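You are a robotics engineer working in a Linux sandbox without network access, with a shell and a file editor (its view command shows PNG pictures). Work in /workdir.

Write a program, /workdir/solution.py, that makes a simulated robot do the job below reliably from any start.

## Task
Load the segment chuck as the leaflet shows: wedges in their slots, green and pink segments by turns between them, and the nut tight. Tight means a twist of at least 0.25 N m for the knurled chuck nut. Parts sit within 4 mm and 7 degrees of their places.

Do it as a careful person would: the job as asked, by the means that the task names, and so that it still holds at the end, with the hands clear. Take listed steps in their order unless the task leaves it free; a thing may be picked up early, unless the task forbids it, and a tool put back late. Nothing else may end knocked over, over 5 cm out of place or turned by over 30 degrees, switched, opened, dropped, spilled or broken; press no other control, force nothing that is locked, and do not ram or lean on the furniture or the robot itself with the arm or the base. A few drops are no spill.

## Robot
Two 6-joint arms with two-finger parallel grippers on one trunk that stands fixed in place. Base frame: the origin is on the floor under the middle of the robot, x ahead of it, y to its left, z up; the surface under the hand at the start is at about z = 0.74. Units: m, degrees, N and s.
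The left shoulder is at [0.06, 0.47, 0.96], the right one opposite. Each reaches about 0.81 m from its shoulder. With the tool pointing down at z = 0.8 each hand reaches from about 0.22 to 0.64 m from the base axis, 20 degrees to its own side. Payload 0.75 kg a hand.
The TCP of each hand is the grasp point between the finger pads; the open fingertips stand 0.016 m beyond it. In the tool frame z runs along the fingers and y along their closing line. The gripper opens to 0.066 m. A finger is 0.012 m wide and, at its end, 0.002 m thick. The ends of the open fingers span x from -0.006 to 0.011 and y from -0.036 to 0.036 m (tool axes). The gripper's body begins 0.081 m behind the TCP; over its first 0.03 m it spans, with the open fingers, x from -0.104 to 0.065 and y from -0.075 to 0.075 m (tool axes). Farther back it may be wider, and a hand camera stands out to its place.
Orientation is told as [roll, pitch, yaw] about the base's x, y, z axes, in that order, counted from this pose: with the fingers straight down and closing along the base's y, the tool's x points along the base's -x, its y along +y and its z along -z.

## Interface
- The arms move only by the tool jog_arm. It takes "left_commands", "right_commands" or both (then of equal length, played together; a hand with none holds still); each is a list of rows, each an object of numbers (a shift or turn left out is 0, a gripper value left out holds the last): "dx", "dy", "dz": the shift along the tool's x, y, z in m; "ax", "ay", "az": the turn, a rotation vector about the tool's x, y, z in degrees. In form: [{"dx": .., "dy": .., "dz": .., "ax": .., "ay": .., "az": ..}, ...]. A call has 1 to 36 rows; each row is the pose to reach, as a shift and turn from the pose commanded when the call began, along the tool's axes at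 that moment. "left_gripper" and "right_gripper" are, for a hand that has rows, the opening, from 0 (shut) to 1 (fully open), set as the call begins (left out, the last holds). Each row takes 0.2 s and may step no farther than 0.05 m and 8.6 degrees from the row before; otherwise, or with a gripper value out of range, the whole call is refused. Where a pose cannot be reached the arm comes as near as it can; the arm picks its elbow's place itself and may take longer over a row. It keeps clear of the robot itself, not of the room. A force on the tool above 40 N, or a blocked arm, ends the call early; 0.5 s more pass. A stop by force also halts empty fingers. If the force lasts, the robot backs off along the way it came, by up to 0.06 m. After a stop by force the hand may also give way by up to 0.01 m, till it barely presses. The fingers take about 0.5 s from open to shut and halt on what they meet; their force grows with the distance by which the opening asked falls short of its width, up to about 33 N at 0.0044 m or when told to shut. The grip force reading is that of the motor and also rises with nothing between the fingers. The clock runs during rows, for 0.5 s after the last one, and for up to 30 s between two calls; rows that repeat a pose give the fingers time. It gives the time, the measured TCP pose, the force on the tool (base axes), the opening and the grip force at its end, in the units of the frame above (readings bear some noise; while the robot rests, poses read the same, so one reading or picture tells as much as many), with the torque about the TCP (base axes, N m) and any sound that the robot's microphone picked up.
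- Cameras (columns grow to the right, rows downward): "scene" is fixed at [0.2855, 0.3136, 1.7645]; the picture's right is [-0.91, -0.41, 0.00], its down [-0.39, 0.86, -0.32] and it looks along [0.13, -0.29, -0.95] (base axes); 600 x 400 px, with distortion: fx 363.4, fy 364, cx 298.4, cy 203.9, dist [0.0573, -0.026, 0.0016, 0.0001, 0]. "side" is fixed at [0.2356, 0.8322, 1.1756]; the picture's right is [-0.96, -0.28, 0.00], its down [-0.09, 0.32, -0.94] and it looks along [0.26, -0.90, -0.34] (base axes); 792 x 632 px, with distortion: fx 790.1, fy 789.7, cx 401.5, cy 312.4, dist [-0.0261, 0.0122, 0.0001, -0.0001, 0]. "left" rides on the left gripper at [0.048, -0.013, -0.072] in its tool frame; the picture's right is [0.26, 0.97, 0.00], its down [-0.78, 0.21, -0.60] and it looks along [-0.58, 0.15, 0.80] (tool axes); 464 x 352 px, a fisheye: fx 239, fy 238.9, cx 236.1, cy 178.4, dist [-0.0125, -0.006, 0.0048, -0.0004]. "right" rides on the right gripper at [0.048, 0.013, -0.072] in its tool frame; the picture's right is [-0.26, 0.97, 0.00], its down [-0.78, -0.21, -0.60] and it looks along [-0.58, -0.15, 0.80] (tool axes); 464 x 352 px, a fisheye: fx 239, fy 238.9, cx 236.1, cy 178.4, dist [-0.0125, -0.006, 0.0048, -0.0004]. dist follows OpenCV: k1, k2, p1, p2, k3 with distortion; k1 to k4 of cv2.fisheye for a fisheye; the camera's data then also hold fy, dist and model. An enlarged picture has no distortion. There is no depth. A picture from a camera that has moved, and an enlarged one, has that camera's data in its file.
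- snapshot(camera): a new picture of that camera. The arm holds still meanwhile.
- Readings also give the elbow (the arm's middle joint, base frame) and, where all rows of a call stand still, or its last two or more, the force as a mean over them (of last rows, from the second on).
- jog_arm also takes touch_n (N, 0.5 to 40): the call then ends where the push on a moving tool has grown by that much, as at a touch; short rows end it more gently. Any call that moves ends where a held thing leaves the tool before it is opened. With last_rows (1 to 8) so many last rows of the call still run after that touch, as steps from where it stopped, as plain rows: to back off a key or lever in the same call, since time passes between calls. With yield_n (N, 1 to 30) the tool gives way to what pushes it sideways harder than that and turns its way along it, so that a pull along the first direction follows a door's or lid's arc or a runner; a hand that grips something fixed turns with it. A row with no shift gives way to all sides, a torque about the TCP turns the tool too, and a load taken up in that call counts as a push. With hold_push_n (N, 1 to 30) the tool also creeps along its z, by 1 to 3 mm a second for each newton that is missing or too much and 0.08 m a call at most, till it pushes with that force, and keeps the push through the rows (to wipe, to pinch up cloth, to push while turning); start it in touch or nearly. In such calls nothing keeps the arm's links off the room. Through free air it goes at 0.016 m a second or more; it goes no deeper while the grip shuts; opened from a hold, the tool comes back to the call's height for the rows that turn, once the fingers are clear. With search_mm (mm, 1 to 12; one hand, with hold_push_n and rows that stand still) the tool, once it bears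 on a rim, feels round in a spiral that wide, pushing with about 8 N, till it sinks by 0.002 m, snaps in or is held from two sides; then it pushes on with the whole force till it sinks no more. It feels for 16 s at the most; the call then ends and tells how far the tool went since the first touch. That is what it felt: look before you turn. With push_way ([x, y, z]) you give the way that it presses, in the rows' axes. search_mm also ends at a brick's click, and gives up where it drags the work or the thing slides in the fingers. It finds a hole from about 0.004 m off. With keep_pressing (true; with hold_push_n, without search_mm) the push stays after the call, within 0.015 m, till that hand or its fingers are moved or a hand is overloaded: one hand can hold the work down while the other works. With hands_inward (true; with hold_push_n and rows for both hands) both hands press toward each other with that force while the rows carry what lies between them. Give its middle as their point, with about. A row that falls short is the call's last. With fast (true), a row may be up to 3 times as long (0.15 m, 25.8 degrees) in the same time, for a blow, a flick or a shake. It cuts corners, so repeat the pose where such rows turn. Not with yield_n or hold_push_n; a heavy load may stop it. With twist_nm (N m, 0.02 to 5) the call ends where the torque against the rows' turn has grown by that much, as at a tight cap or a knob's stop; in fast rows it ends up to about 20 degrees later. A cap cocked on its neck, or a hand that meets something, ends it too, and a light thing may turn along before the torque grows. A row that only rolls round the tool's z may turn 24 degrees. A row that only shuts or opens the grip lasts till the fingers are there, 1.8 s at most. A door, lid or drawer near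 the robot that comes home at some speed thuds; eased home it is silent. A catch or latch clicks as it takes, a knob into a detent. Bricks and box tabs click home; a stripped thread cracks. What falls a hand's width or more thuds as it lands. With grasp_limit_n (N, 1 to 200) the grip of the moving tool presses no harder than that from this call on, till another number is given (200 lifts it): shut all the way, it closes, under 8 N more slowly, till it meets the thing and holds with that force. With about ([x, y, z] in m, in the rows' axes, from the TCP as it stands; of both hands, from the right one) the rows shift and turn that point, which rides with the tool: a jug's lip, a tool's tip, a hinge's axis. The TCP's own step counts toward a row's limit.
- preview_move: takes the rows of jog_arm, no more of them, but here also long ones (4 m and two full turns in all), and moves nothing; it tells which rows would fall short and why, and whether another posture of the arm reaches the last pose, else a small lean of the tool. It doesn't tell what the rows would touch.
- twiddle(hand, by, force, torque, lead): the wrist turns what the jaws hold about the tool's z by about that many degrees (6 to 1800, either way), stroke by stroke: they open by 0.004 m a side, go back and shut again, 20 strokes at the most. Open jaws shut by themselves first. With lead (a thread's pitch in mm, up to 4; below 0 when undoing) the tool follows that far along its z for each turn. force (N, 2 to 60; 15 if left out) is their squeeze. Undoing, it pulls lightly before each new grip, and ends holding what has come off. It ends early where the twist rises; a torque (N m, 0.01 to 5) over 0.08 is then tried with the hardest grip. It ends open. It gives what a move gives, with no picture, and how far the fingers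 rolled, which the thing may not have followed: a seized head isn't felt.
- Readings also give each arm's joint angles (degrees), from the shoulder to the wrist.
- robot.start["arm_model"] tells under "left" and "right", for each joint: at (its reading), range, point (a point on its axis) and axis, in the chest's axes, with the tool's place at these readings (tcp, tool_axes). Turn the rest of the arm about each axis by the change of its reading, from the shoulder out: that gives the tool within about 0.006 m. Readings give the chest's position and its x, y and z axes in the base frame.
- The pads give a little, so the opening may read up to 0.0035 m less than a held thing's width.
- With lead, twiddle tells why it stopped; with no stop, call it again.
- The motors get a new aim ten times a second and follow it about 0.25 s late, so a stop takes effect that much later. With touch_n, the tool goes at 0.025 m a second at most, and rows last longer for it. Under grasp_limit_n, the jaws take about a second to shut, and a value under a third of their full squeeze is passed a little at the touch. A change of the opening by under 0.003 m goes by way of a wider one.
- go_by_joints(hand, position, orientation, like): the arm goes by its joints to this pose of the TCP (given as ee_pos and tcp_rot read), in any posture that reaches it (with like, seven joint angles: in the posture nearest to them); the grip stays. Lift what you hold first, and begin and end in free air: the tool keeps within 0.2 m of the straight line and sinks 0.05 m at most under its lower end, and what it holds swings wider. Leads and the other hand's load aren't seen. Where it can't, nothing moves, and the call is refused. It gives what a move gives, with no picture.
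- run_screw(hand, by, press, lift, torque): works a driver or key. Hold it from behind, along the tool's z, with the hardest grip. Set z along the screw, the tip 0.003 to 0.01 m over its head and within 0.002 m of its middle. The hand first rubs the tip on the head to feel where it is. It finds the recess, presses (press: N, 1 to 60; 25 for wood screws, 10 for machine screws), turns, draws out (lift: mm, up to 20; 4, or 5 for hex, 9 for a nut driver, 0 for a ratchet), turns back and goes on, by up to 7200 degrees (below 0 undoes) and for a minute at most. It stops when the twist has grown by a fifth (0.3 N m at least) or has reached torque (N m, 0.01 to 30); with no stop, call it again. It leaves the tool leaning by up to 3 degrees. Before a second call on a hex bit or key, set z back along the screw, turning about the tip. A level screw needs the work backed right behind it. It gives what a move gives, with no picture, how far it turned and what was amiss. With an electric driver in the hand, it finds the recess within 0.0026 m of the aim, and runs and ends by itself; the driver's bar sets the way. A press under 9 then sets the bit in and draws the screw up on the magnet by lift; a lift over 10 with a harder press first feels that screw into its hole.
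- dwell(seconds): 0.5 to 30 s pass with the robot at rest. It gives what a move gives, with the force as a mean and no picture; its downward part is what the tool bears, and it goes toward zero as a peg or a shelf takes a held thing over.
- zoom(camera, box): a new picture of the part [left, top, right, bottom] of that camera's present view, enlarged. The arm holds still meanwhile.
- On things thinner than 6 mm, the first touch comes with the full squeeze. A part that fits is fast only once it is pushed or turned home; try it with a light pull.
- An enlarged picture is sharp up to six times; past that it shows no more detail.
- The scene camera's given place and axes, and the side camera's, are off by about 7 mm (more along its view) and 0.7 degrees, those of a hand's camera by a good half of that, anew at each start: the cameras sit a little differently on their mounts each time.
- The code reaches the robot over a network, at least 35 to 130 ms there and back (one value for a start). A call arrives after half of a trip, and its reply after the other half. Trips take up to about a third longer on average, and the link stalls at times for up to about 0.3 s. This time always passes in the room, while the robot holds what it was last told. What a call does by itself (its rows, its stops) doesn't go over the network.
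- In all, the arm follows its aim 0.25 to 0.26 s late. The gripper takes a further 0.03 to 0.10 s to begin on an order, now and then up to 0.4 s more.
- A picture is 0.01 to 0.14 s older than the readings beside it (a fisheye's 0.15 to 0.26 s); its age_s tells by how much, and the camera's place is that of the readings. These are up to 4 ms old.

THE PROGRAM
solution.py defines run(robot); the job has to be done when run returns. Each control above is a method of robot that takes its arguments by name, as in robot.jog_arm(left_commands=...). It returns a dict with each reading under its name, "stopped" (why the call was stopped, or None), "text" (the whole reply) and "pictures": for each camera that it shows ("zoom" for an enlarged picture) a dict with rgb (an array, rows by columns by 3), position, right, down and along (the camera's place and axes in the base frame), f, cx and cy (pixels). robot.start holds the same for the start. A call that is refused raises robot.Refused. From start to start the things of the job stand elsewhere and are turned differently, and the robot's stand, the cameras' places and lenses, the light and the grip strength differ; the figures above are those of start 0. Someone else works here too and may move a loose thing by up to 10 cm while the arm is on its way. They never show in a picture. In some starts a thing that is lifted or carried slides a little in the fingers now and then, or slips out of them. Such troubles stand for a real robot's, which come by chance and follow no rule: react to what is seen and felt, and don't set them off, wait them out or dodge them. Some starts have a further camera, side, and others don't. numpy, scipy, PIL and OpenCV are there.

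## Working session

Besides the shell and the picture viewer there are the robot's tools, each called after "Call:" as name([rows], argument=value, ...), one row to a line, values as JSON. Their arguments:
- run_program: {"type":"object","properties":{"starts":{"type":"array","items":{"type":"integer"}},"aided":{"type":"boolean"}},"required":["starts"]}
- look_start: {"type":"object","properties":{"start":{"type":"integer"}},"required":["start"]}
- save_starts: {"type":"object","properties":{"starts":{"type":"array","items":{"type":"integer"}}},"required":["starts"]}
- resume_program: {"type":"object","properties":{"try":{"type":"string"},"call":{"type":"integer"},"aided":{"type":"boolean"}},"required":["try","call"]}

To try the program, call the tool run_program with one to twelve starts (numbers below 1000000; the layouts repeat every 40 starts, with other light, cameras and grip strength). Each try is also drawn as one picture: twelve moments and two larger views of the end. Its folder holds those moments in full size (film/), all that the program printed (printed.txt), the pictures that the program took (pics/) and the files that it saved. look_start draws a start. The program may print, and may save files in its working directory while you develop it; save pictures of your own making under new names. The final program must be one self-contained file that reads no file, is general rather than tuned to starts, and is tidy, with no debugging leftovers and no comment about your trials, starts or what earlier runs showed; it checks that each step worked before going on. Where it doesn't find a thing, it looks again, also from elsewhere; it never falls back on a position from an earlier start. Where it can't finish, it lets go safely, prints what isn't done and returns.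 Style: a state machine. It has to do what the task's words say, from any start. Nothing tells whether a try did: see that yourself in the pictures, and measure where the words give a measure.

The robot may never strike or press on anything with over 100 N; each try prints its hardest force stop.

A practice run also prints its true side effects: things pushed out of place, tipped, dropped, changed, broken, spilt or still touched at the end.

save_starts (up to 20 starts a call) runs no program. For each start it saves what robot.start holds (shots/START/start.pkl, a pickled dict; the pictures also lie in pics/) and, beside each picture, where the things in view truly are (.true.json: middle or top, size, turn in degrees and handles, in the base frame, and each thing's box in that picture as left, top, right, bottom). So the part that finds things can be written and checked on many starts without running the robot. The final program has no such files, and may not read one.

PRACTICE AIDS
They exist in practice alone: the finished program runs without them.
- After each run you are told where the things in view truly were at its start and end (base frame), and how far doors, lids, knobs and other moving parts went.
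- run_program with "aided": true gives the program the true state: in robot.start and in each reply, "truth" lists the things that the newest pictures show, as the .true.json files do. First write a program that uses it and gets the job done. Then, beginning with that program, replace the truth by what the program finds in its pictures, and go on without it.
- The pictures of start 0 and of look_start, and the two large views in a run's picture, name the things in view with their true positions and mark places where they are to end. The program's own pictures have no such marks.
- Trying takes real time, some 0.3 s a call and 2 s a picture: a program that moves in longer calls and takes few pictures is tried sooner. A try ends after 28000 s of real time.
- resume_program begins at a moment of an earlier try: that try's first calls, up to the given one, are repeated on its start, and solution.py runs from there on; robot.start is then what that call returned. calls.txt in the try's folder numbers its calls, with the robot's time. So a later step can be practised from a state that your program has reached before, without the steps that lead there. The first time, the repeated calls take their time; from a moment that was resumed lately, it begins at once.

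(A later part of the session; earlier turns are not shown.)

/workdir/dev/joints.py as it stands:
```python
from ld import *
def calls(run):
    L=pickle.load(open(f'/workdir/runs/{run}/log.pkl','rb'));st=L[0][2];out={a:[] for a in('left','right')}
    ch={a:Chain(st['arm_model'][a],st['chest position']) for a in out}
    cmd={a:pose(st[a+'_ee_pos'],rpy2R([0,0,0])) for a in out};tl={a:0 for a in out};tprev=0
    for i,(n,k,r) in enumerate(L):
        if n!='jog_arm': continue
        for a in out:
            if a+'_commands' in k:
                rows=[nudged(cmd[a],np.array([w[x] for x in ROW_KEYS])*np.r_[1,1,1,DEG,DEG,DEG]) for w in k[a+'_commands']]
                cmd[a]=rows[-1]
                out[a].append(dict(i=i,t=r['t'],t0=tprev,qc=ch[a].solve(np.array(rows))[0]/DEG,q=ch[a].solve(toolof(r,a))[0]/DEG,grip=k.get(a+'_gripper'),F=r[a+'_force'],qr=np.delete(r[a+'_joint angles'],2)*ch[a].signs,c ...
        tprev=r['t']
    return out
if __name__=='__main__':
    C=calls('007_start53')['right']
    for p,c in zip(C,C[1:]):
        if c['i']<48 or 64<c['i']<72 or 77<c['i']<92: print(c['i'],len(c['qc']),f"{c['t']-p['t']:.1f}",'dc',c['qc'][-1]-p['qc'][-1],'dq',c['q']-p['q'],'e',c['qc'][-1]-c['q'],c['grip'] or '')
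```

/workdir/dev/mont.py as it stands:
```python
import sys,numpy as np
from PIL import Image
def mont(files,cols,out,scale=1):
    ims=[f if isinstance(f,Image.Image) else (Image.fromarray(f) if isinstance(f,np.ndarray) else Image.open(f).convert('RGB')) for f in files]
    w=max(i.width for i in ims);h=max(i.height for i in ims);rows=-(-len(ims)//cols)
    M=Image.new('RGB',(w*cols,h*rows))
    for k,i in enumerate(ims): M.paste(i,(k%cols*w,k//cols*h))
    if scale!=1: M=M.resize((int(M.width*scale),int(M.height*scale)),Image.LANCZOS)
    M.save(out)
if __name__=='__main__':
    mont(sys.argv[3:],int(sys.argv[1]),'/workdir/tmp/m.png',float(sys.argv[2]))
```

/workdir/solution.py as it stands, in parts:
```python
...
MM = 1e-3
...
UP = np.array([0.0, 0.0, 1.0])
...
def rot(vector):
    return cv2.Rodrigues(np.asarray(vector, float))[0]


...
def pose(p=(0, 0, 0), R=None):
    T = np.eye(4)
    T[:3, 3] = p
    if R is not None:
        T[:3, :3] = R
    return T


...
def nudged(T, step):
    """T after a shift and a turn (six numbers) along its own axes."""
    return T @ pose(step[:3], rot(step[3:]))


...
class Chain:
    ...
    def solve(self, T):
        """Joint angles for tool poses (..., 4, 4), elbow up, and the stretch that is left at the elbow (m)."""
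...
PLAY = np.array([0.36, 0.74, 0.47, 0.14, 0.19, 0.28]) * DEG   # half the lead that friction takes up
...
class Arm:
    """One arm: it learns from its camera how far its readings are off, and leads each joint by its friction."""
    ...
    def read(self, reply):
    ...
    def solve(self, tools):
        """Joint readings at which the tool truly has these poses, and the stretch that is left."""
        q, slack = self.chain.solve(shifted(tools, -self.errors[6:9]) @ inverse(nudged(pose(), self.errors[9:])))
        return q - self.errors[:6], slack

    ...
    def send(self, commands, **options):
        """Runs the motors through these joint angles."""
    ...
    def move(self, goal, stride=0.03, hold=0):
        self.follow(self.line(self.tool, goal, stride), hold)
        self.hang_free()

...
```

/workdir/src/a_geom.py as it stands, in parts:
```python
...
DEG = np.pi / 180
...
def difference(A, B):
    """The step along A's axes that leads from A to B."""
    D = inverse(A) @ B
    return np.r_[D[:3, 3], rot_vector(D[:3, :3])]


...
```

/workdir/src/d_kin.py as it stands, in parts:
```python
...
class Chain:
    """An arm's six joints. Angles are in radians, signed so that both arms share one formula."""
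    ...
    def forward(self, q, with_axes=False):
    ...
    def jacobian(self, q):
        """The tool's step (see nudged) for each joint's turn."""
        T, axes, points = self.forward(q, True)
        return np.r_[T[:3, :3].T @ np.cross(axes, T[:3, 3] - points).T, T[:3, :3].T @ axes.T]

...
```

View /workdir/tmp/m.png

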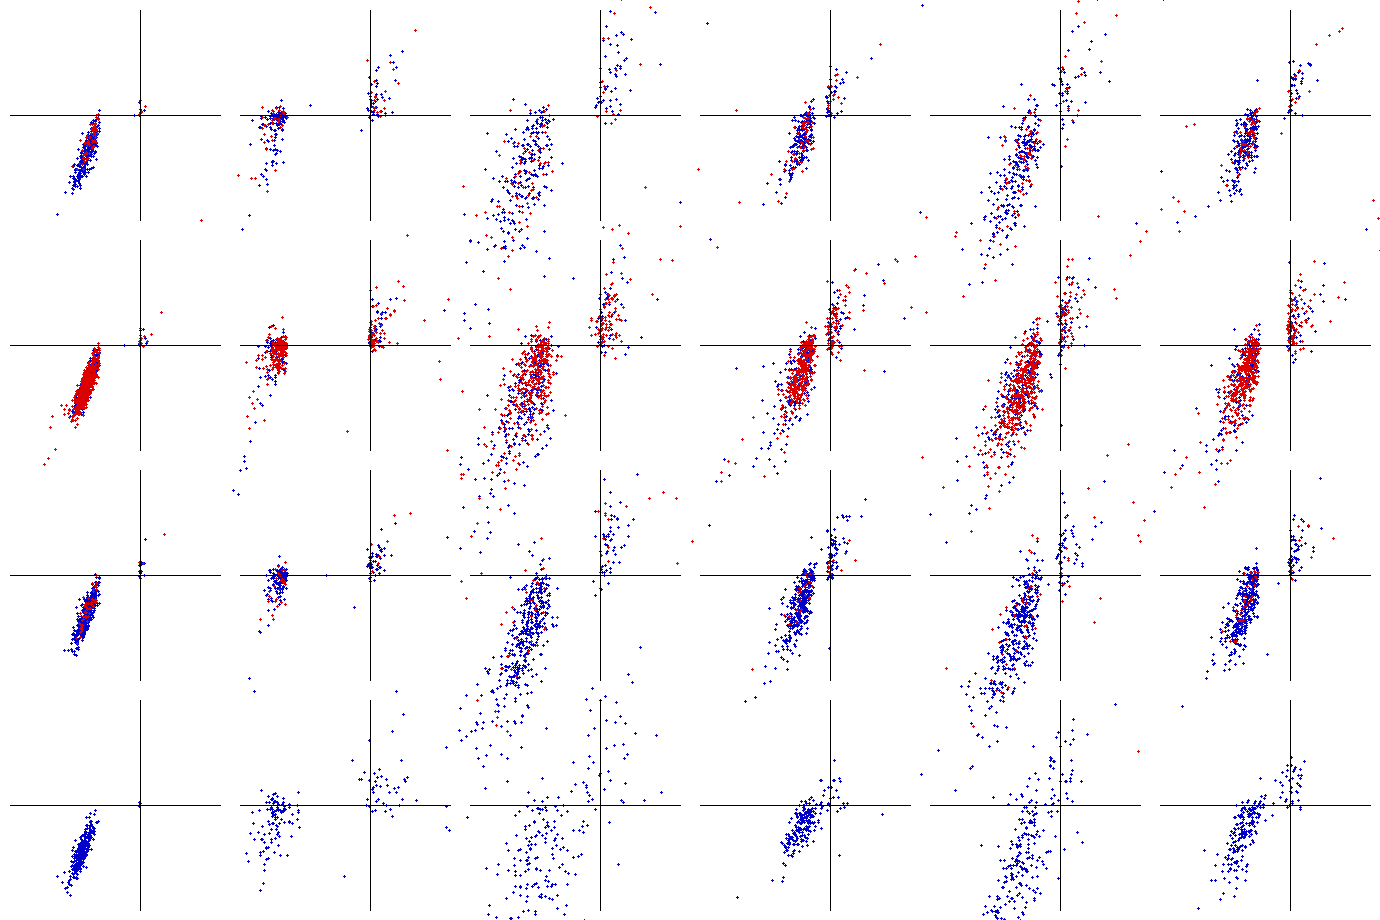

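```bash
cd /workdir/dev; cat > t.py <<'E'
from joints import *
for s in (40,53):
  st=pickle.load(open(f'/workdir/runs/007_start{s}/log.pkl','rb'))[0][2]
  for a in('right','left'):
    ch=Chain(st['arm_model'][a],st['chest position'])
    C=[c for c in calls(f'007_start{s}')[a] if c['q'][2]>32]
    D=np.array([c['q']-c['qr'] for c in C]);print(s,a,'ik-read mean',D.mean(0),'sd',D.std(0),'step sd',np.diff(D,axis=0).std(0)/1.414)
    P=np.array([difference(ch.forward(c['qr']*DEG),c['tool']) for c in C])*np.r_[[1e3]*3,[57.3]*3];print('   pose',P.mean(0),P.std(0),np.diff(P,axis=0).std(0)/1.414)
C=calls('007_start53')['right']
for p,c in zip(C,C[1:]):
    if 64<c['i']<72 or 77<c['i']<92: print(c['i'],'dc',c['qc'][-1]-p['qc'][-1],'dq',c['qr']-p['qr'],'e',c['qc'][-1]-c['qr'],c['grip'] or '')
L=pickle.load(open('/workdir/runs/007_start53/log.pkl','rb'))
print(L[66][2]['text'])
for i in range(78,88): print(L[i][0],L[i][2].get('left_ee_pos'),L[i][2].get('left_tcp_rot'),L[i][2].get('left_joint angles'),L[i][2].get('left_elbow'))
E
python3 t.py
```

```text
40 right ik-read mean [-0.   -0.06  0.11  0.   -0.07  0.05] sd [0.03 0.05 0.09 0.06 0.08 0.06] step sd [0.03 0.05 0.08 0.04 0.07 0.06]
   pose [ 0.01  0.01 -0.11  0.   -0.05  0.05] [0.3  0.3  0.32 0.05 0.05 0.05] [0.27 0.26 0.31 0.05 0.05 0.05]
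40 left ik-read mean [-0.02 -0.02 -0.01  0.02 -0.   -0.08] sd [0.03 0.06 0.09 0.05 0.08 0.05] step sd [0.03 0.05 0.08 0.05 0.07 0.05]
   pose [-0.08 -0.06 -0.18  0.   -0.05 -0.05] [0.27 0.33 0.32 0.05 0.05 0.05] [0.25 0.31 0.27 0.05 0.05 0.05]
53 right ik-read mean [ 0.    0.03 -0.05 -0.01  0.01  0.05] sd [0.03 0.05 0.08 0.06 0.08 0.06] step sd [0.03 0.05 0.07 0.05 0.07 0.05]
   pose [-0.11  0.01  0.03  0.   -0.05  0.05] [0.3  0.31 0.31 0.05 0.05 0.05] [0.28 0.29 0.3  0.05 0.05 0.05]
53 left ik-read mean [ 0.01  0.    0.   -0.01 -0.02 -0.02] sd [0.03 0.05 0.09 0.06 0.09 0.06] step sd [0.03 0.04 0.08 0.05 0.07 0.05]
   pose [-0.04  0.08 -0.    0.   -0.05 -0.04] [0.25 0.32 0.31 0.05 0.05 0.05] [0.25 0.29 0.27 0.05 0.05 0.05]
65 dc [-0.86  3.7  -0.07  0.44 -1.82 -0.8 ] dq [-0.4  2.1  0.5  0.4 -2.4 -0.6] e [-0.19  0.52  0.01  0.02 -0.89  0.24] 
66 dc [ 0.95  0.48 -1.39 -0.67  0.43  0.97] dq [ 0.5  0.4 -0.8 -0.4  0.4  0.8] e [ 0.26  0.6  -0.58 -0.25 -0.86  0.41] 
67 dc [-0.94  0.18  1.25  0.41 -0.73 -0.97] dq [-0.4  0.2  0.5  0.3 -0.7 -0.7] e [-0.28  0.58  0.17 -0.14 -0.89  0.14] 
68 dc [ 0.83 -1.66 -1.06 -0.46  0.69  0.67] dq [ 0.4 -0.2 -0.4 -0.4  0.6  0.2] e [ 0.16 -0.87 -0.49 -0.2  -0.79  0.61] 
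69 dc [-0.98  1.63  1.14  0.58 -0.65 -0.66] dq [-0.6  0.1  0.6  0.4 -0.6 -0.2] e [-0.23  0.66  0.04 -0.02 -0.84  0.15] 
70 dc [ 0.99 -0.   -1.32 -0.42  0.69  0.69] dq [ 0.6  0.2 -0.8 -0.6  0.8  0.5] e [ 0.16  0.46 -0.48  0.16 -0.95  0.34] 
71 dc [-0.  0.  0.  0.  0. -0.] dq [ 0.   0.1 -0.2  0.   0.3  0. ] e [ 0.16  0.36 -0.28  0.16 -1.25  0.34] 
78 dc [-0.74 -0.1   1.09  0.49 -0.55  1.14] dq [-0.3 -0.1  0.2  0.1 -0.3  0.7] e [-0.17 -1.61  0.06  0.19 -1.13  0.61] 
79 dc [ 1.05  1.53 -1.04 -0.37  0.58  0.01] dq [ 0.6  0.   0.  -0.1  0.   0.1] e [ 0.28 -0.08 -0.98 -0.08 -0.55  0.52] 
80 dc [-0.99 -0.    0.01  0.4   0.21 -0.78] dq [-0.4  0.  -0.1  0.   0.4 -0.3] e [-0.31 -0.08 -0.87  0.33 -0.74  0.04] 
82 dc [ 0.89 -1.58  1.12 -0.35 -0.7   1.06] dq [ 0.4 -0.1  0.5 -0.2 -0.5  0.6] e [ 0.18 -1.57 -0.25  0.18 -0.94  0.5 ] 
83 dc [-0.97 -0.01 -1.22  0.54  0.49 -0.68] dq [-0.5 -0.1 -0.6  0.4  0.4 -0.1] e [-0.29 -1.48 -0.87  0.32 -0.85 -0.08] 
84 dc [ 1.01  1.55  1.14 -0.56 -0.55  0.65] dq [ 0.4  0.   0.4 -0.1 -0.3  0. ] e [ 0.32  0.07 -0.13 -0.13 -1.1   0.58] 
85 dc [-0.88  0.02 -1.07 -0.15  0.45 -0.01] dq [-0.3  0.1 -0.5 -0.1  0.4  0.2] e [-0.26 -0.01 -0.7  -0.18 -1.04  0.37] 
86 dc [ 0.94 -1.52  1.34 -0.06 -0.77 -0.75] dq [ 0.6  0.   1.  -0.1 -1.1 -0.3] e [ 0.09 -1.53 -0.36 -0.14 -0.72 -0.08] 
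87 dc [-1.13  2.12 -0.35  0.44 -0.18  0.61] dq [-0.8  0.5 -0.4  0.2 -0.1  0.3] e [-0.24  0.09 -0.31  0.1  -0.8   0.23] 
88 dc [ 1.06  0.45  0.27 -0.46 -0.76 -0.67] dq [ 0.7  0.3  0.2 -0.5 -0.6 -0.3] e [ 0.12  0.24 -0.23  0.13 -0.96 -0.14] 
89 dc [-1.01  0.58  0.1   0.7  -0.56  0.57] dq [-0.6  0.6  0.1  0.4 -0.4  0.1] e [-0.29  0.22 -0.23  0.43 -1.12  0.33] 
90 dc [ 1.04  0.42  0.04 -0.38 -0.66 -0.65] dq [ 0.4  0.2  0.1 -0.3 -0.7 -0.3] e [ 0.34  0.44 -0.28  0.35 -1.08 -0.02] 
91 dc [-0.71  0.42  0.1   0.31 -0.52  0.54] dq [-0.1  0.6  0.   0.4 -0.5  0.1] e [-0.27  0.26 -0.19  0.26 -1.1   0.43] 
t: 121.8
left_ee_pos: [0.2259, 0.6427, 1.0175]
left_tcp_rot: [0.0, 0.2, 51.1]
left_force: [0.1, 1.0, 0.9]
left_moment: [-0.01, -0.01, -0.03]
left_finger_gap: 0.0659
left_grip_force: 0.0
left_joint angles: [-46.2, -21.9, 0.0, 120.2, 0.0, 82.0, 4.9]
left_elbow: [0.0215, 0.43, 1.2584]
right_ee_pos: [0.4483, -0.2789, 0.7778]
right_tcp_rot: [-3.0, 0.7, 127.6]
right_force: [-2.6, -1.7, 0.8]
right_moment: [-0.01, -0.06, 0.02]
right_finger_gap: 0.0397
right_grip_force: 0.1
right_joint angles: [26.3, 31.3, 0.0, 102.8, -0.2, 42.9, -101.2]
right_elbow: [0.245, -0.3795, 1.1849]
right joints allow a turn about the tool's z of: [270.0, -70.0]
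chest position: [-0.0001, -0.0001, 0.96]
chest axes: [[1.0, 0.0, 0.0], [0.0, 1.0, 0.0], [0.0, 0.0, 1.0]]
jog_arm [0.2259, 0.6427, 1.0175] [0.0, 0.2, 51.1] [-46.1, -21.9, 0.0, 120.2, 0.0, 82.0, 4.9] [0.0215, 0.43, 1.2584]
jog_arm [0.2259, 0.6427, 1.0175] [0.0, 0.2, 51.1] [-46.1, -21.9, 0.0, 120.2, 0.0, 82.0, 4.9] [0.0215, 0.43, 1.2584]
jog_arm [0.2259, 0.6427, 1.0175] [0.0, 0.2, 51.1] [-46.1, -21.9, 0.0, 120.2, 0.0, 82.0, 4.9] [0.0215, 0.43, 1.2584]
snapshot None None None None
jog_arm [0.2259, 0.6427, 1.0175] [0.0, 0.2, 51.1] [-46.1, -21.9, 0.0, 120.2, 0.0, 82.0, 4.9] [0.0215, 0.43, 1.2584]
jog_arm [0.2259, 0.6427, 1.0175] [0.0, 0.2, 51.1] [-46.1, -21.9, 0.0, 120.2, 0.0, 82.0, 4.9] [0.0215, 0.43, 1.2584]
jog_arm [0.2259, 0.6427, 1.0176] [0.0, 0.2, 51.1] [-46.1, -21.9, 0.0, 120.2, 0.0, 82.0, 4.9] [0.0215, 0.43, 1.2584]
jog_arm [0.2259, 0.6427, 1.0176] [0.0, 0.2, 51.1] [-46.1, -21.9, 0.0, 120.2, 0.0, 82.0, 4.9] [0.0215, 0.43, 1.2584]
jog_arm [0.2259, 0.6427, 1.0176] [0.0, 0.2, 51.1] [-46.1, -21.9, 0.0, 120.2, 0.0, 82.0, 4.9] [0.0215, 0.43, 1.2584]
jog_arm [0.2259, 0.6427, 1.0176] [0.0, 0.2, 51.1] [-46.1, -21.9, 0.0, 120.2, 0.0, 82.0, 4.9] [0.0215, 0.43, 1.2584]
```

```bash
cd /workdir
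rm -rf runs/007_start*/pics runs/006_start*/pics; cat > dev/e4.py <<'E'
import pickle
def run(robot):
    out=[];rng=np.random.default_rng(int(robot.start['left_ee_pos'][0]*1e4))
    A=Arm(robot,'right');P=np.array([.36,.74,.47,.14,.19,.28])*DEG
    T=pose((.33,-.05-.25*rng.integers(2),.9),rot(UP*rng.uniform(0,2))*(-1,1,-1))
    A.move(T);q0=A.q.copy();bias=A.command-A.q-PLAY*A.way;last=q0.copy()
    prof={'A':(1,[0,.5,1]),'B':(1,[0,.4,.72,.92,1]),'C':(.5,[0,.45,.72,.88,.96,1]),'F':(1,[0,1/6,2/6,3/6,4/6,5/6,1]),'G':(1,[0,.33,.67,1,1])}
    for name in 'ABCDFG':
        for k in range(16):
            q=A.chain.solve(nudged(A.chain.forward(q0),rng.normal(size=6)*np.r_[[1.8*MM]*3,[.4*DEG]*3]))[0]
            s=np.sign(q-A.q);before=A.q.copy()
            if name=='D':
                rows=[q+bias+P*a*s for a in(1.3,-1.15,1,-.85,.7,-.5,0)]
            else:
                f,sh=prof[name];edge=A.q+bias+P*s;end=q+bias+P*s;first=A.command+(edge-A.command)*f
                rows=[first+(end-first)*x for x in sh]
            A.send(rows);out.append((name,before,q,s,A.q.copy(),A.command.copy(),bias))
            if k%8==7:
                A.read(robot.dwell(seconds=1.5));out.append(('dwell',out[-1][4],q,s,A.q.copy(),A.command.copy(),bias))
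    pickle.dump(out,open('e4.pkl','wb'))
E
python3 - <<'E'
import glob
src=''.join(open(f).read() for f in sorted(glob.glob('/workdir/src/[a-e]_*.py')))
open('/workdir/solution.py','w').write(src+open('/workdir/dev/e4.py').read())
E
```

```text
(no output)
```

Call:
run_program(starts=[41,53], aided=true)

```text
start 41: the program ran to its end; ended at 194 s after 109 calls; force stops 0; side effects: none; picture: runs/008_start41/film.png
truly, at the start (base frame, m): chuck body middle [0.411, 0.049, 0.787], turned -140.0 degrees; brass wedge middle [0.537, -0.132, 0.755], turned -158.0 degrees; coarse grinding segment middle [0.528, 0.222, 0.782], turned -90.0 degrees; brass wedge middle [0.522, -0.195, 0.755], turned 5.0 degrees; fine grinding segment middle [0.395, 0.255, 0.782], turned -167.0 degrees; brass wedge middle [0.595, -0.293, 0.755], turned -13.0 degrees; coarse grinding segment middle [0.529, 0.29, 0.782], turned 180.0 degrees; brass wedge middle [0.411, -0.134, 0.755], turned -1.0 degrees; fine grinding segment middle [0.293, 0.243, 0.782], turned 167.0 degrees; brass wedge middle [0.373, -0.208, 0.755], turned -68.0 degrees; coarse grinding segment middle [0.522, 0.392, 0.782], turned -153.0 degrees; brass wedge middle [0.467, -0.29, 0.755], turned -148.0 degrees; fine grinding segment middle [0.423, 0.382, 0.782], turned -167.0 degrees; clamp plate middle [0.3, 0.425, 0.753], turned -27.0 degrees; thrust collar middle [0.469, -0.385, 0.744], turned -14.0 degrees; knurled chuck nut middle [0.271, -0.228, 0.749], turned 66.0 degrees
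truly, at the end (base frame, m): chuck body middle [0.411, 0.049, 0.787], turned -140.0 degrees; brass wedge middle [0.537, -0.132, 0.755], turned -158.0 degrees; coarse grinding segment middle [0.528, 0.222, 0.782], turned -90.0 degrees; brass wedge middle [0.522, -0.195, 0.755], turned 5.0 degrees; fine grinding segment middle [0.395, 0.255, 0.782], turned -167.0 degrees; brass wedge middle [0.595, -0.293, 0.755], turned -13.0 degrees; coarse grinding segment middle [0.529, 0.29, 0.782], turned 180.0 degrees; brass wedge middle [0.411, -0.134, 0.755], turned -1.0 degrees; fine grinding segment middle [0.293, 0.243, 0.782], turned 167.0 degrees; brass wedge middle [0.373, -0.208, 0.755], turned -68.0 degrees; coarse grinding segment middle [0.522, 0.392, 0.782], turned -153.0 degrees; brass wedge middle [0.467, -0.29, 0.755], turned -148.0 degrees; fine grinding segment middle [0.423, 0.382, 0.782], turned -167.0 degrees; clamp plate middle [0.3, 0.425, 0.753], turned -27.0 degrees; thrust collar middle [0.469, -0.385, 0.744], turned -14.0 degrees; knurled chuck nut middle [0.271, -0.228, 0.749], turned 66.0 degrees

start 53: the program ran to its end; ended at 189 s after 109 calls; force stops 0; side effects: none; picture: runs/008_start53/film.png
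truly, at the start (base frame, m): chuck body middle [0.435, 0.004, 0.787], turned 168.0 degrees; brass wedge middle [0.484, -0.206, 0.755], turned -3.0 degrees; coarse grinding segment middle [0.535, 0.192, 0.782], turned -159.0 degrees; brass wedge middle [0.525, -0.29, 0.755], turned -25.0 degrees; fine grinding segment middle [0.392, 0.214, 0.782], turned 148.0 degrees; brass wedge middle [0.594, -0.357, 0.755], turned 24.0 degrees; coarse grinding segment middle [0.62, 0.281, 0.782], turned -169.0 degrees; brass wedge middle [0.313, -0.179, 0.755], turned 6.0 degrees; fine grinding segment middle [0.457, 0.301, 0.782], turned 7.0 degrees; brass wedge middle [0.449, -0.283, 0.755], turned -50.0 degrees; coarse grinding segment middle [0.621, 0.37, 0.782], turned -164.0 degrees; brass wedge middle [0.374, -0.24, 0.755], turned 30.0 degrees; fine grinding segment middle [0.405, 0.428, 0.782], turned 176.0 degrees; clamp plate middle [0.277, 0.328, 0.753], turned -108.0 degrees; thrust collar middle [0.571, -0.189, 0.744], turned -178.0 degrees; knurled chuck nut middle [0.339, -0.35, 0.749], turned 79.0 degrees
truly, at the end (base frame, m): chuck body middle [0.435, 0.004, 0.787], turned 168.0 degrees; brass wedge middle [0.484, -0.206, 0.755], turned -3.0 degrees; coarse grinding segment middle [0.535, 0.192, 0.782], turned -159.0 degrees; brass wedge middle [0.525, -0.29, 0.755], turned -25.0 degrees; fine grinding segment middle [0.392, 0.214, 0.782], turned 148.0 degrees; brass wedge middle [0.594, -0.357, 0.755], turned 24.0 degrees; coarse grinding segment middle [0.62, 0.281, 0.782], turned -169.0 degrees; brass wedge middle [0.313, -0.179, 0.755], turned 6.0 degrees; fine grinding segment middle [0.457, 0.301, 0.782], turned 7.0 degrees; brass wedge middle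 [0.449, -0.283, 0.755], turned -50.0 degrees; coarse grinding segment middle [0.621, 0.37, 0.782], turned -164.0 degrees; brass wedge middle [0.374, -0.24, 0.755], turned 30.0 degrees; fine grinding segment middle [0.405, 0.428, 0.782], turned 176.0 degrees; clamp plate middle [0.277, 0.328, 0.753], turned -108.0 degrees; thrust collar middle [0.571, -0.189, 0.744], turned -178.0 degrees; knurled chuck nut middle [0.339, -0.35, 0.749], turned 79.0 degrees
```

```bash
cd /workdir/dev; cat > t.py <<'E'
from ld import *
for f in sorted(glob.glob('/workdir/runs/008*/e4.pkl')):
    O=pickle.load(open(f,'rb'));print(f,O[0][1]/DEG)
    for n in 'ABCDFG':
        R=[o for o in O if o[0]==n];e=np.array([o[5]-o[4]-o[6] for o in R])/DEG;s=np.array([o[3] for o in R]);big=np.array([abs(o[2]-o[1]) for o in R])>.05*DEG
        w=[];b=[];sd=[]
        for j in range(6):
            M=np.c_[s[:,j],np.ones(len(s))][big[:,j]];x=np.linalg.lstsq(M,e[big[:,j],j],rcond=None)[0];w.append(x[0]);b.append(x[1]);sd.append((e[big[:,j],j]-M@x).std())
        print(n,'w',np.array(w),'b',np.array(b),'sd',np.array(sd))
    print('creep',np.mean([(o[4]-o[1])*o[3] for o in O if o[0]=='dwell'],0)/DEG)
E
python3 t.py
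```

```text
/workdir/runs/008_start41/e4.pkl [57.25 32.62 73.59  0.07 74.19 -4.37]
A w [0.27 0.73 0.36 0.11 0.11 0.32] b [-0.04 -0.08  0.01  0.03 -0.08  0.2 ] sd [0.06 0.14 0.22 0.12 0.22 0.17]
B w [0.26 0.65 0.26 0.06 0.06 0.25] b [ 0.02 -0.15  0.15  0.04 -0.15  0.33] sd [0.05 0.13 0.22 0.12 0.24 0.11]
C w [0.28 0.74 0.42 0.13 0.13 0.37] b [ 0.01 -0.09  0.07 -0.02 -0.13  0.22] sd [0.06 0.11 0.2  0.13 0.22 0.16]
D w [ 0.12  0.3   0.09  0.09 -0.06  0.12] b [ 0.01 -0.05 -0.03  0.   -0.04  0.24] sd [0.09 0.13 0.11 0.09 0.15 0.16]
F w [0.3  0.78 0.45 0.14 0.12 0.35] b [ 0.01 -0.07 -0.05 -0.03 -0.04  0.38] sd [0.09 0.1  0.21 0.1  0.15 0.17]
G w [0.32 0.73 0.48 0.2  0.14 0.29] b [ 0.06 -0.12  0.09  0.   -0.13  0.4 ] sd [0.11 0.16 0.27 0.13 0.25 0.18]
creep [ 0.01  0.03  0.08  0.01 -0.01  0.02]
/workdir/runs/008_start53/e4.pkl [ 31.92   1.21 121.21   0.61  57.95 -53.9 ]
A w [0.29 0.61 0.42 0.17 0.12 0.32] b [-0.27  0.35 -0.13  0.36  0.05 -0.26] sd [0.13 0.11 0.17 0.15 0.17 0.23]
B w [0.28 0.56 0.44 0.15 0.16 0.36] b [-0.25  0.38 -0.15  0.25  0.07 -0.21] sd [0.1  0.1  0.12 0.12 0.16 0.2 ]
C w [0.33 0.59 0.4  0.13 0.16 0.33] b [-0.2   0.36 -0.09  0.27 -0.01 -0.19] sd [0.1  0.09 0.12 0.15 0.18 0.21]
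D w [0.02 0.08 0.1  0.07 0.05 0.06] b [-0.21  0.35 -0.08  0.25 -0.   -0.23] sd [0.14 0.12 0.12 0.14 0.15 0.2 ]
F w [0.27 0.58 0.4  0.08 0.08 0.17] b [-0.29  0.38 -0.01  0.33 -0.1  -0.25] sd [0.1  0.09 0.15 0.14 0.17 0.22]
G w [0.21 0.5  0.32 0.14 0.09 0.27] b [-0.31  0.41 -0.06  0.34 -0.01 -0.21] sd [0.09 0.09 0.1  0.13 0.12 0.16]
creep [0.02 0.03 0.05 0.04 0.01 0.01]
```

```bash
cd /workdir/dev; sed -n 3,6p ../runs/008_start41/calls.txt | cut -c1-400; cat > t.py <<'E'
from ld import *
d=pickle.load(open('/workdir/shots/1/start.pkl','rb'));ch=Chain(d['arm_model']['right'],d['chest position'])
for f in sorted(glob.glob('/workdir/runs/008*/e4.pkl')):
    O=[o for o in pickle.load(open(f,'rb')) if o[0] not in('dwell','D')]
    e=np.array([o[5]-o[4]-o[6] for o in O])/DEG;s=np.array([o[3] for o in O]);dq=np.array([o[2]-o[1] for o in O])/DEG;R=[]
    for j in range(6):
        M=np.c_[s[:,j],np.ones(len(s))];x=np.linalg.lstsq(M,e[:,j],rcond=None)[0];R.append(e[:,j]-M@x)
    R=np.array(R).T;J=ch.jacobian(O[0][1]);Cc=(R*DEG)@J.T*np.r_[[1e3]*3,[57.3]*3]
    print(f,'cart sd',Cc.std(0),'lag1',np.array([np.corrcoef(R[1:,j],R[:-1,j])[0,1] for j in range(6)]));print(np.corrcoef(R.T))
    X=np.c_[s,dq,np.ones(len(s))];x=np.linalg.lstsq(X,e,rcond=None)[0];print(x.T,(e-X@x).std(0))
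    for k in range(16,30): print(dq[k],e[k],Cc[k])
E
python3 t.py
```

```text
3 6.5 s jog_arm
4 7.8 s jog_arm
5 9.0 s jog_arm
6 10.2 s jog_arm
/workdir/runs/008_start41/e4.pkl cart sd [0.68 0.6  0.73 0.13 0.17 0.16] lag1 [ 0.24 -0.02 -0.    0.02  0.    0.09]
[[ 1.   -0.    0.1  -0.63 -0.18  0.53]
 [-0.    1.   -0.82  0.08  0.66 -0.1 ]
 [ 0.1  -0.82  1.   -0.1  -0.79  0.14]
 [-0.63  0.08 -0.1   1.    0.2  -0.43]
 [-0.18  0.66 -0.79  0.2   1.   -0.06]
 [ 0.53 -0.1   0.14 -0.43 -0.06  1.  ]]
[[ 0.26 -0.04 -0.01 -0.03  0.    0.02  0.01  0.01 -0.02 -0.01 -0.01 -0.02  0.01]
 [-0.01  0.65  0.02  0.04  0.02  0.03  0.01  0.26  0.11 -0.05  0.07 -0.03 -0.08]
 [ 0.03 -0.02  0.22 -0.1  -0.06 -0.04 -0.04 -0.26 -0.1   0.12 -0.1   0.05  0.02]
 [ 0.06 -0.   -0.    0.08 -0.01 -0.01 -0.05  0.11  0.07  0.17  0.02  0.04 -0.01]
 [-0.03  0.05  0.1   0.06  0.07 -0.01  0.04  0.23  0.22 -0.05  0.23  0.04 -0.07]
 [-0.02 -0.05 -0.02 -0.03 -0.03  0.21 -0.1   0.01 -0.01 -0.06  0.05  0.17  0.29]] [0.08 0.12 0.21 0.11 0.19 0.16]
[-0.19 -0.18  0.84 -0.28 -0.54  0.92] [-0.33 -0.72  0.35  0.09  0.07  0.58] [ 0.57  0.26  0.42 -0.23  0.27  0.09]
[ 0.59 -0.77  1.22 -0.25 -1.06  1.08] [ 0.28 -0.85  0.32  0.09 -0.02  0.54] [-0.04  0.59 -0.86 -0.21  0.02  0.01]
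[-0.2  -0.15 -0.28  0.49 -0.12  0.42] [-0.31 -0.91  0.15  0.17 -0.54  0.48] [ 1.17 -0.11  1.72 -0.04  0.07 -0.08]
[-0.26 -0.05  0.51  0.57  0.6  -1.01] [-0.25 -0.64  0.3   0.08 -0.01  0.15] [-0.62 -0.03  0.84  0.04  0.02  0.12]
[ 0.3   0.64 -0.6  -0.44 -0.82  0.5 ] [ 0.3   0.43  0.04 -0.11 -0.54  0.79] [ 0.45  0.12  0.12 -0.   -0.16  0.18]
[-0.26 -0.48  0.7   0.63 -0.3   0.45] [-0.17 -0.61  0.14  0.12  0.18  0.65] [-0.03  0.82  0.32 -0.01  0.29 -0.06]
[-0.14 -0.48 -0.47  0.16  1.03 -0.28] [-0.19 -0.89 -0.26  0.01 -0.02  0.22] [ 0.17  0.29 -0.24  0.12 -0.01  0.12]
[ 0.47  0.08  0.94 -0.18 -1.48  1.26] [0.26 0.64 0.26 0.05 0.09 0.47] [ 0.13  0.28 -0.82 -0.18  0.11 -0.05]
[-0.83 -0.02 -0.75  0.45  1.53 -1.52] [-0.2  -0.56 -0.35 -0.07 -0.02 -0.04] [ 0.08 -0.05  2.26  0.17  0.23 -0.16]
[ 0.94 -0.12  0.89 -0.77 -1.94  1.17] [ 0.38 -0.69  0.37 -0.27 -0.35  0.56] [-0.74  0.15  0.77  0.15 -0.07 -0.17]
[-0.57  0.13 -0.25 -0.11  0.71  0.16] [-0.21  0.66 -0.46 -0.19  0.25  0.45] [ 0.22  0.34 -0.42  0.05  0.14 -0.25]
[ 0.52  0.6  -1.25 -0.25  0.41  1.2 ] [ 0.21  0.3   0.17  0.04 -0.42  0.7 ] [ 0.65 -0.13 -0.38 -0.14 -0.27  0.21]
[-0.16 -0.82  0.98  0.65 -0.16 -0.19] [-0.24 -1.    0.79  0.07 -0.3   0.  ] [ 1.15  0.18  0.15  0.05  0.07 -0.04]
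[ 0.21  0.49 -0.81 -0.63  0.79  0.36] [ 0.25  0.48 -0.09  0.13 -0.19  0.48] [ 0.31  0.45 -0.14 -0.24 -0.13 -0.01]
/workdir/runs/008_start53/e4.pkl cart sd [0.53 0.64 0.57 0.14 0.14 0.17] lag1 [-0.05 -0.2   0.02  0.09 -0.08 -0.04]
[[ 1.    0.04 -0.08 -0.54  0.09  0.66]
 [ 0.04  1.   -0.6  -0.16  0.37  0.1 ]
 [-0.08 -0.6   1.    0.24 -0.69 -0.18]
 [-0.54 -0.16  0.24  1.   -0.13 -0.47]
 [ 0.09  0.37 -0.69 -0.13  1.    0.18]
 [ 0.66  0.1  -0.18 -0.47  0.18  1.  ]]
[[ 0.23  0.02  0.04 -0.01  0.03 -0.01  0.01  0.01 -0.05 -0.01 -0.03  0.05 -0.27]
 [ 0.01  0.52  0.04  0.01 -0.01  0.01  0.04  0.08 -0.04  0.04  0.02 -0.    0.37]
 [ 0.   -0.05  0.27  0.02  0.03 -0.01 -0.04 -0.03  0.08 -0.03 -0.09  0.02 -0.07]
 [ 0.   -0.01 -0.05  0.07 -0.04 -0.01  0.03 -0.02  0.1   0.12  0.08  0.    0.31]
 [-0.03  0.04  0.04 -0.02  0.01  0.01  0.12  0.05  0.05  0.05  0.2  -0.02  0.  ]
 [ 0.   -0.    0.06 -0.09  0.05  0.13 -0.14  0.09 -0.04  0.03 -0.01  0.19 -0.24]] [0.09 0.1  0.11 0.12 0.14 0.17]
[-0.08 -0.1   0.6  -0.33 -0.45  1.08] [-0.39  0.05  0.09  0.02  0.16  0.34] [-0.29  0.13  0.35 -0.17  0.29  0.05]
[ 0.38  1.02 -1.17  0.24  1.78 -0.09] [ 0.15  1.04 -0.56  0.33  0.39 -0.23] [-0.15  0.68  0.15 -0.17  0.24  0.05]
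[-0.92  0.1   0.13  0.74  0.13 -1.56] [-0.44  0.83  0.34  0.24  0.   -0.46] [-0.1  -0.25 -0.4   0.24  0.03 -0.16]
[ 0.3   0.44 -0.67  0.44  0.56  0.27] [-0.03  1.01 -0.63  0.24  0.38 -0.25] [ 0.56 -0.44 -0.34 -0.04  0.24 -0.4 ]
[-0.17 -0.96  0.48 -1.01 -0.5   0.88] [-0.4  -0.31  0.44  0.02 -0.06  0.38] [ 0.32  0.95 -0.1   0.02  0.15  0.1 ]
[-0.42  1.16 -0.51  1.14  0.85 -1.12] [-0.58  0.9  -0.52  0.53  0.04 -0.7 ] [-0.38 -0.49 -0.42  0.08 -0.16 -0.11]
[-0.71 -0.52  0.84  0.63 -1.31 -1.51] [-0.65 -0.22  0.38  0.51 -0.23 -0.53] [ 0.44 -0.19  0.14  0.02 -0.09  0.13]
[ 0.93  1.29 -1.56 -0.19  1.23  1.82] [ 0.11  1.08 -0.76  0.3   0.48  0.29] [-1.09  0.26 -0.5  -0.24  0.04  0.18]
[-0.18  0.61  0.2  -0.09 -1.17  0.1 ] [-0.39  0.85  0.33 -0.02 -0.28  0.02] [-0.42 -0.25 -0.35  0.27  0.   -0.29]
[-0.96 -0.17  0.49  0.81  0.31 -2.14] [-0.66 -0.13  0.16  0.57  0.26 -0.85] [ 0.04 -0.45 -0.32 -0.11 -0.06 -0.16]
[-0.25  0.65 -0.63  0.9   0.16 -0.8 ] [-0.55  0.9  -0.38  0.38  0.03 -0.48] [ 0.36 -0.02  0.2   0.06  0.02  0.01]
[ 0.06  0.53 -0.52 -0.79  0.74  0.71] [-0.04  0.91 -0.53  0.12  0.2   0.37] [ 0.16 -0.34 -0.47  0.04  0.03  0.31]
[-0.52 -0.29  0.6   1.18 -0.62  0.38] [-0.63 -0.11  0.42  0.57 -0.24  0.01] [ 0.4   0.21  0.92 -0.12 -0.04  0.11]
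[-0.36  0.16  0.53  0.36 -0.83 -0.67] [-0.57  0.89  0.14  0.37  0.05 -0.52] [ 0.04 -0.61 -1.01  0.07  0.02 -0.03]
```

```bash
cd /workdir/dev; cat > t.py <<'E'
from ld import *
O=pickle.load(open('/workdir/tmp/arm.pkl','rb'));k=np.r_[[1e3]*3,[57.3]*3]
for s in(6,16,24,28):
    R=[r for r in O if r['s']==s and r['tag']=='small' and 'true' in r]
    D=np.array([difference(r['T'],r['true']) for r in R])*k;print(s,len(R),'true-read sd',D.std(0),'step',np.diff(D,axis=0).std(0)/1.414,'fit sd',np.sqrt(np.diag(R[0]['cov']))*k)
R=[r for r in O if r['s']==24 and r['tag']=='small' and 'true' in r]
for r in R[:30]: print(difference(R[0]['cmd'],r['cmd'])[:3]*1e3,'read',difference(R[0]['T'],r['T'])*k,'true',difference(R[0]['true'],r['true'])*k,'told',difference(R[0]['told'],r['told'])[:3]*1e3)
E
python3 t.py
```

```text
6 37 true-read sd [0.23 0.2  0.17 0.07 0.1  0.04] step [0.19 0.14 0.14 0.05 0.09 0.03] fit sd [0.43 0.48 0.18 0.13 0.13 0.1 ]
16 37 true-read sd [0.39 0.25 0.2  0.08 0.14 0.04] step [0.28 0.15 0.13 0.05 0.09 0.03] fit sd [0.46 0.51 0.2  0.14 0.13 0.1 ]
24 37 true-read sd [0.27 0.16 0.18 0.04 0.11 0.05] step [0.17 0.11 0.16 0.03 0.08 0.04] fit sd [0.47 0.49 0.15 0.13 0.14 0.11]
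28 37 true-read sd [0.25 0.19 0.19 0.07 0.07 0.04] step [0.2  0.14 0.17 0.05 0.05 0.03] fit sd [0.44 0.49 0.18 0.13 0.13 0.1 ]
[0. 0. 0.] read [ 0. -0.  0. -0. -0. -0.] true [ 0.  0.  0. -0.  0. -0.] told [-0. -0.  0.]
[ 0.  4. -0.] read [-0.14  3.32 -0.08 -0.   -0.1   0.  ] true [-0.67  3.44 -0.34 -0.01 -0.06 -0.03] told [0.42 0.16 0.19]
[0. 8. 0.] read [-0.17  7.36 -0.09  0.02 -0.1   0.1 ] true [-1.39  7.37 -0.71 -0.06  0.04  0.  ] told [ 0.34  0.16 -0.11]
[ 0.  4. -0.] read [-0.4   7.42 -0.15 -0.   -0.1   0.  ] true [-1.54  7.37 -0.69 -0.07 -0.07  0.01] told [ 0.45  0.08 -0.04]
[0. 0. 0.] read [-0.88  6.11 -0.07  0.05 -0.2  -0.3 ] true [-1.81  6.29 -0.63 -0.02 -0.15 -0.32] told [ 0.09  0.18 -0.  ]
[ 0. -4. -0.] read [-1.21  1.56 -0.21  0.07 -0.2  -0.2 ] true [-1.43  1.79 -0.21  0.05 -0.12 -0.2 ] told [ 0.59 -0.04 -0.06]
[ 0. -8. -0.] read [-1.06 -2.4   0.08  0.07 -0.2  -0.2 ] true [-0.95 -2.19  0.09  0.03 -0.14 -0.21] told [0.21 0.2  0.02]
[  0. -12.  -0.] read [-1.05 -5.8  -0.22  0.07 -0.2  -0.2 ] true [-0.53 -5.79  0.28  0.06 -0.18 -0.24] told [0.28 0.09 0.2 ]
[ 0. -8. -0.] read [-1.12 -5.87 -0.21  0.07 -0.2  -0.2 ] true [-0.48 -5.88  0.28  0.03 -0.24 -0.23] told [0.42 0.07 0.19]
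[ 0. -4. -0.] read [-1.16 -4.04  0.2   0.02 -0.2   0.1 ] true [-0.73 -4.18  0.28  0.02 -0.25  0.06] told [0.34 0.32 0.19]
[-3.94 -4.    0.69] read [-3.66 -3.82 -0.5   0.02 -0.2   0.1 ] true [-3.41 -4.21 -0.01  0.02 -0.12  0.07] told [0.25 0.06 0.36]
[-7.88 -4.    1.39] read [-7.88 -3.8   0.91  0.02 -0.2   0.1 ] true [-8.11 -4.6   1.29  0.01  0.18  0.04] told [0.12 0.3  0.16]
[-11.82  -4.     2.08] read [-11.3   -3.72   1.98   0.02  -0.1    0.1 ] true [-11.37  -4.92   2.52   0.     0.13   0.09] told [0.51 0.16 0.04]
[-7.88 -4.    1.39] read [-10.33  -3.61   3.95  -0.    -0.1    0.  ] true [-10.8   -4.64   4.02   0.01   0.06   0.04] told [0.47 0.03 0.2 ]
[-3.94 -4.    0.69] read [-3.94 -3.5  10.08 -0.    0.5  -0.  ] true [-4.04 -3.47 10.63 -0.05  0.73 -0.07] told [ 0.34  0.13 -0.11]
[ 0. -4. -0.] read [-0.54 -3.43  8.91  0.    0.4  -0.  ] true [-0.43 -2.86  9.34 -0.03  0.5  -0.02] told [0.22 0.09 0.13]
[ 3.94 -4.   -0.69] read [ 3.51 -3.55  8.65 -0.    0.3  -0.  ] true [ 3.49 -2.36  8.82 -0.04  0.42 -0.1 ] told [0.44 0.08 0.13]
[ 7.88 -4.   -1.39] read [ 7.35 -3.31  7.61 -0.    0.3  -0.  ] true [ 7.19 -2.05  8.09 -0.13  0.44 -0.12] told [0.52 0.05 0.24]
[ 3.94 -4.   -0.69] read [ 6.87 -3.33  6.47  0.    0.4  -0.  ] true [ 7.27 -2.09  6.69 -0.14  0.57 -0.09] told [ 0.25  0.08 -0.17]
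[ 0. -4. -0.] read [-0.18 -3.12 -0.47  0.   -0.4   0.  ] true [ 0.31 -3.03 -0.18  0.03 -0.42 -0.01] told [0.37 0.31 0.03]
[-0.69 -4.   -3.94] read [ 0.93 -3.2  -0.76 -0.   -0.   -0.  ] true [ 1.19 -3.01 -0.78 -0.02  0.1   0.03] told [ 0.34  0.11 -0.3 ]
[-1.39 -4.   -7.88] read [ 0.73 -3.05 -2.75 -0.    0.2  -0.  ] true [ 1.01 -3.2  -2.54 -0.03  0.28  0.  ] told [0.44 0.32 0.36]
[ -2.08  -4.   -11.82] read [ 0.8  -3.04 -4.08 -0.    0.5  -0.  ] true [ 1.11 -3.34 -4.04 -0.07  0.59  0.01] told [0.36 0.16 0.06]
[-1.39 -4.   -7.88] read [-1.34 -3.09 -4.44 -0.   -0.1   0.  ] true [-0.91 -3.33 -4.13 -0.01 -0.02  0.03] told [0.41 0.02 0.32]
[-0.69 -4.   -3.94] read [-2.97 -2.97 -4.27 -0.   -0.6   0.  ] true [-3.17 -3.38 -4.22  0.02 -0.34  0.09] told [0.22 0.15 0.13]
[ 0. -4. -0.] read [-4.64 -2.87 -3.48 -0.   -1.1   0.  ] true [-4.58 -3.37 -3.56  0.06 -1.06  0.02] told [ 0.26  0.3  -0.05]
[ 0.69 -4.    3.94] read [-4.95 -2.98 -0.6  -0.   -1.2   0.  ] true [-4.74 -3.16 -0.43  0.03 -1.17 -0.  ] told [ 0.4   0.26 -0.09]
[ 1.39 -4.    7.88] read [-4.35 -2.9   3.46 -0.   -1.2   0.  ] true [-4.07 -2.71  3.76  0.03 -1.13 -0.02] told [ 0.45  0.05 -0.01]
[ 0.69 -4.    3.94] read [-2.68 -2.59  3.69 -0.   -0.8   0.  ] true [-2.6  -2.61  3.94 -0.02 -0.71 -0.01] told [ 0.18  0.32 -0.01]
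[ 0. -4. -0.] read [-0.2  -2.73  3.89 -0.   -0.1   0.  ] true [ 0.08 -2.38  3.96 -0.03 -0.14  0.01] told [ 0.24  0.53 -0.02]
```

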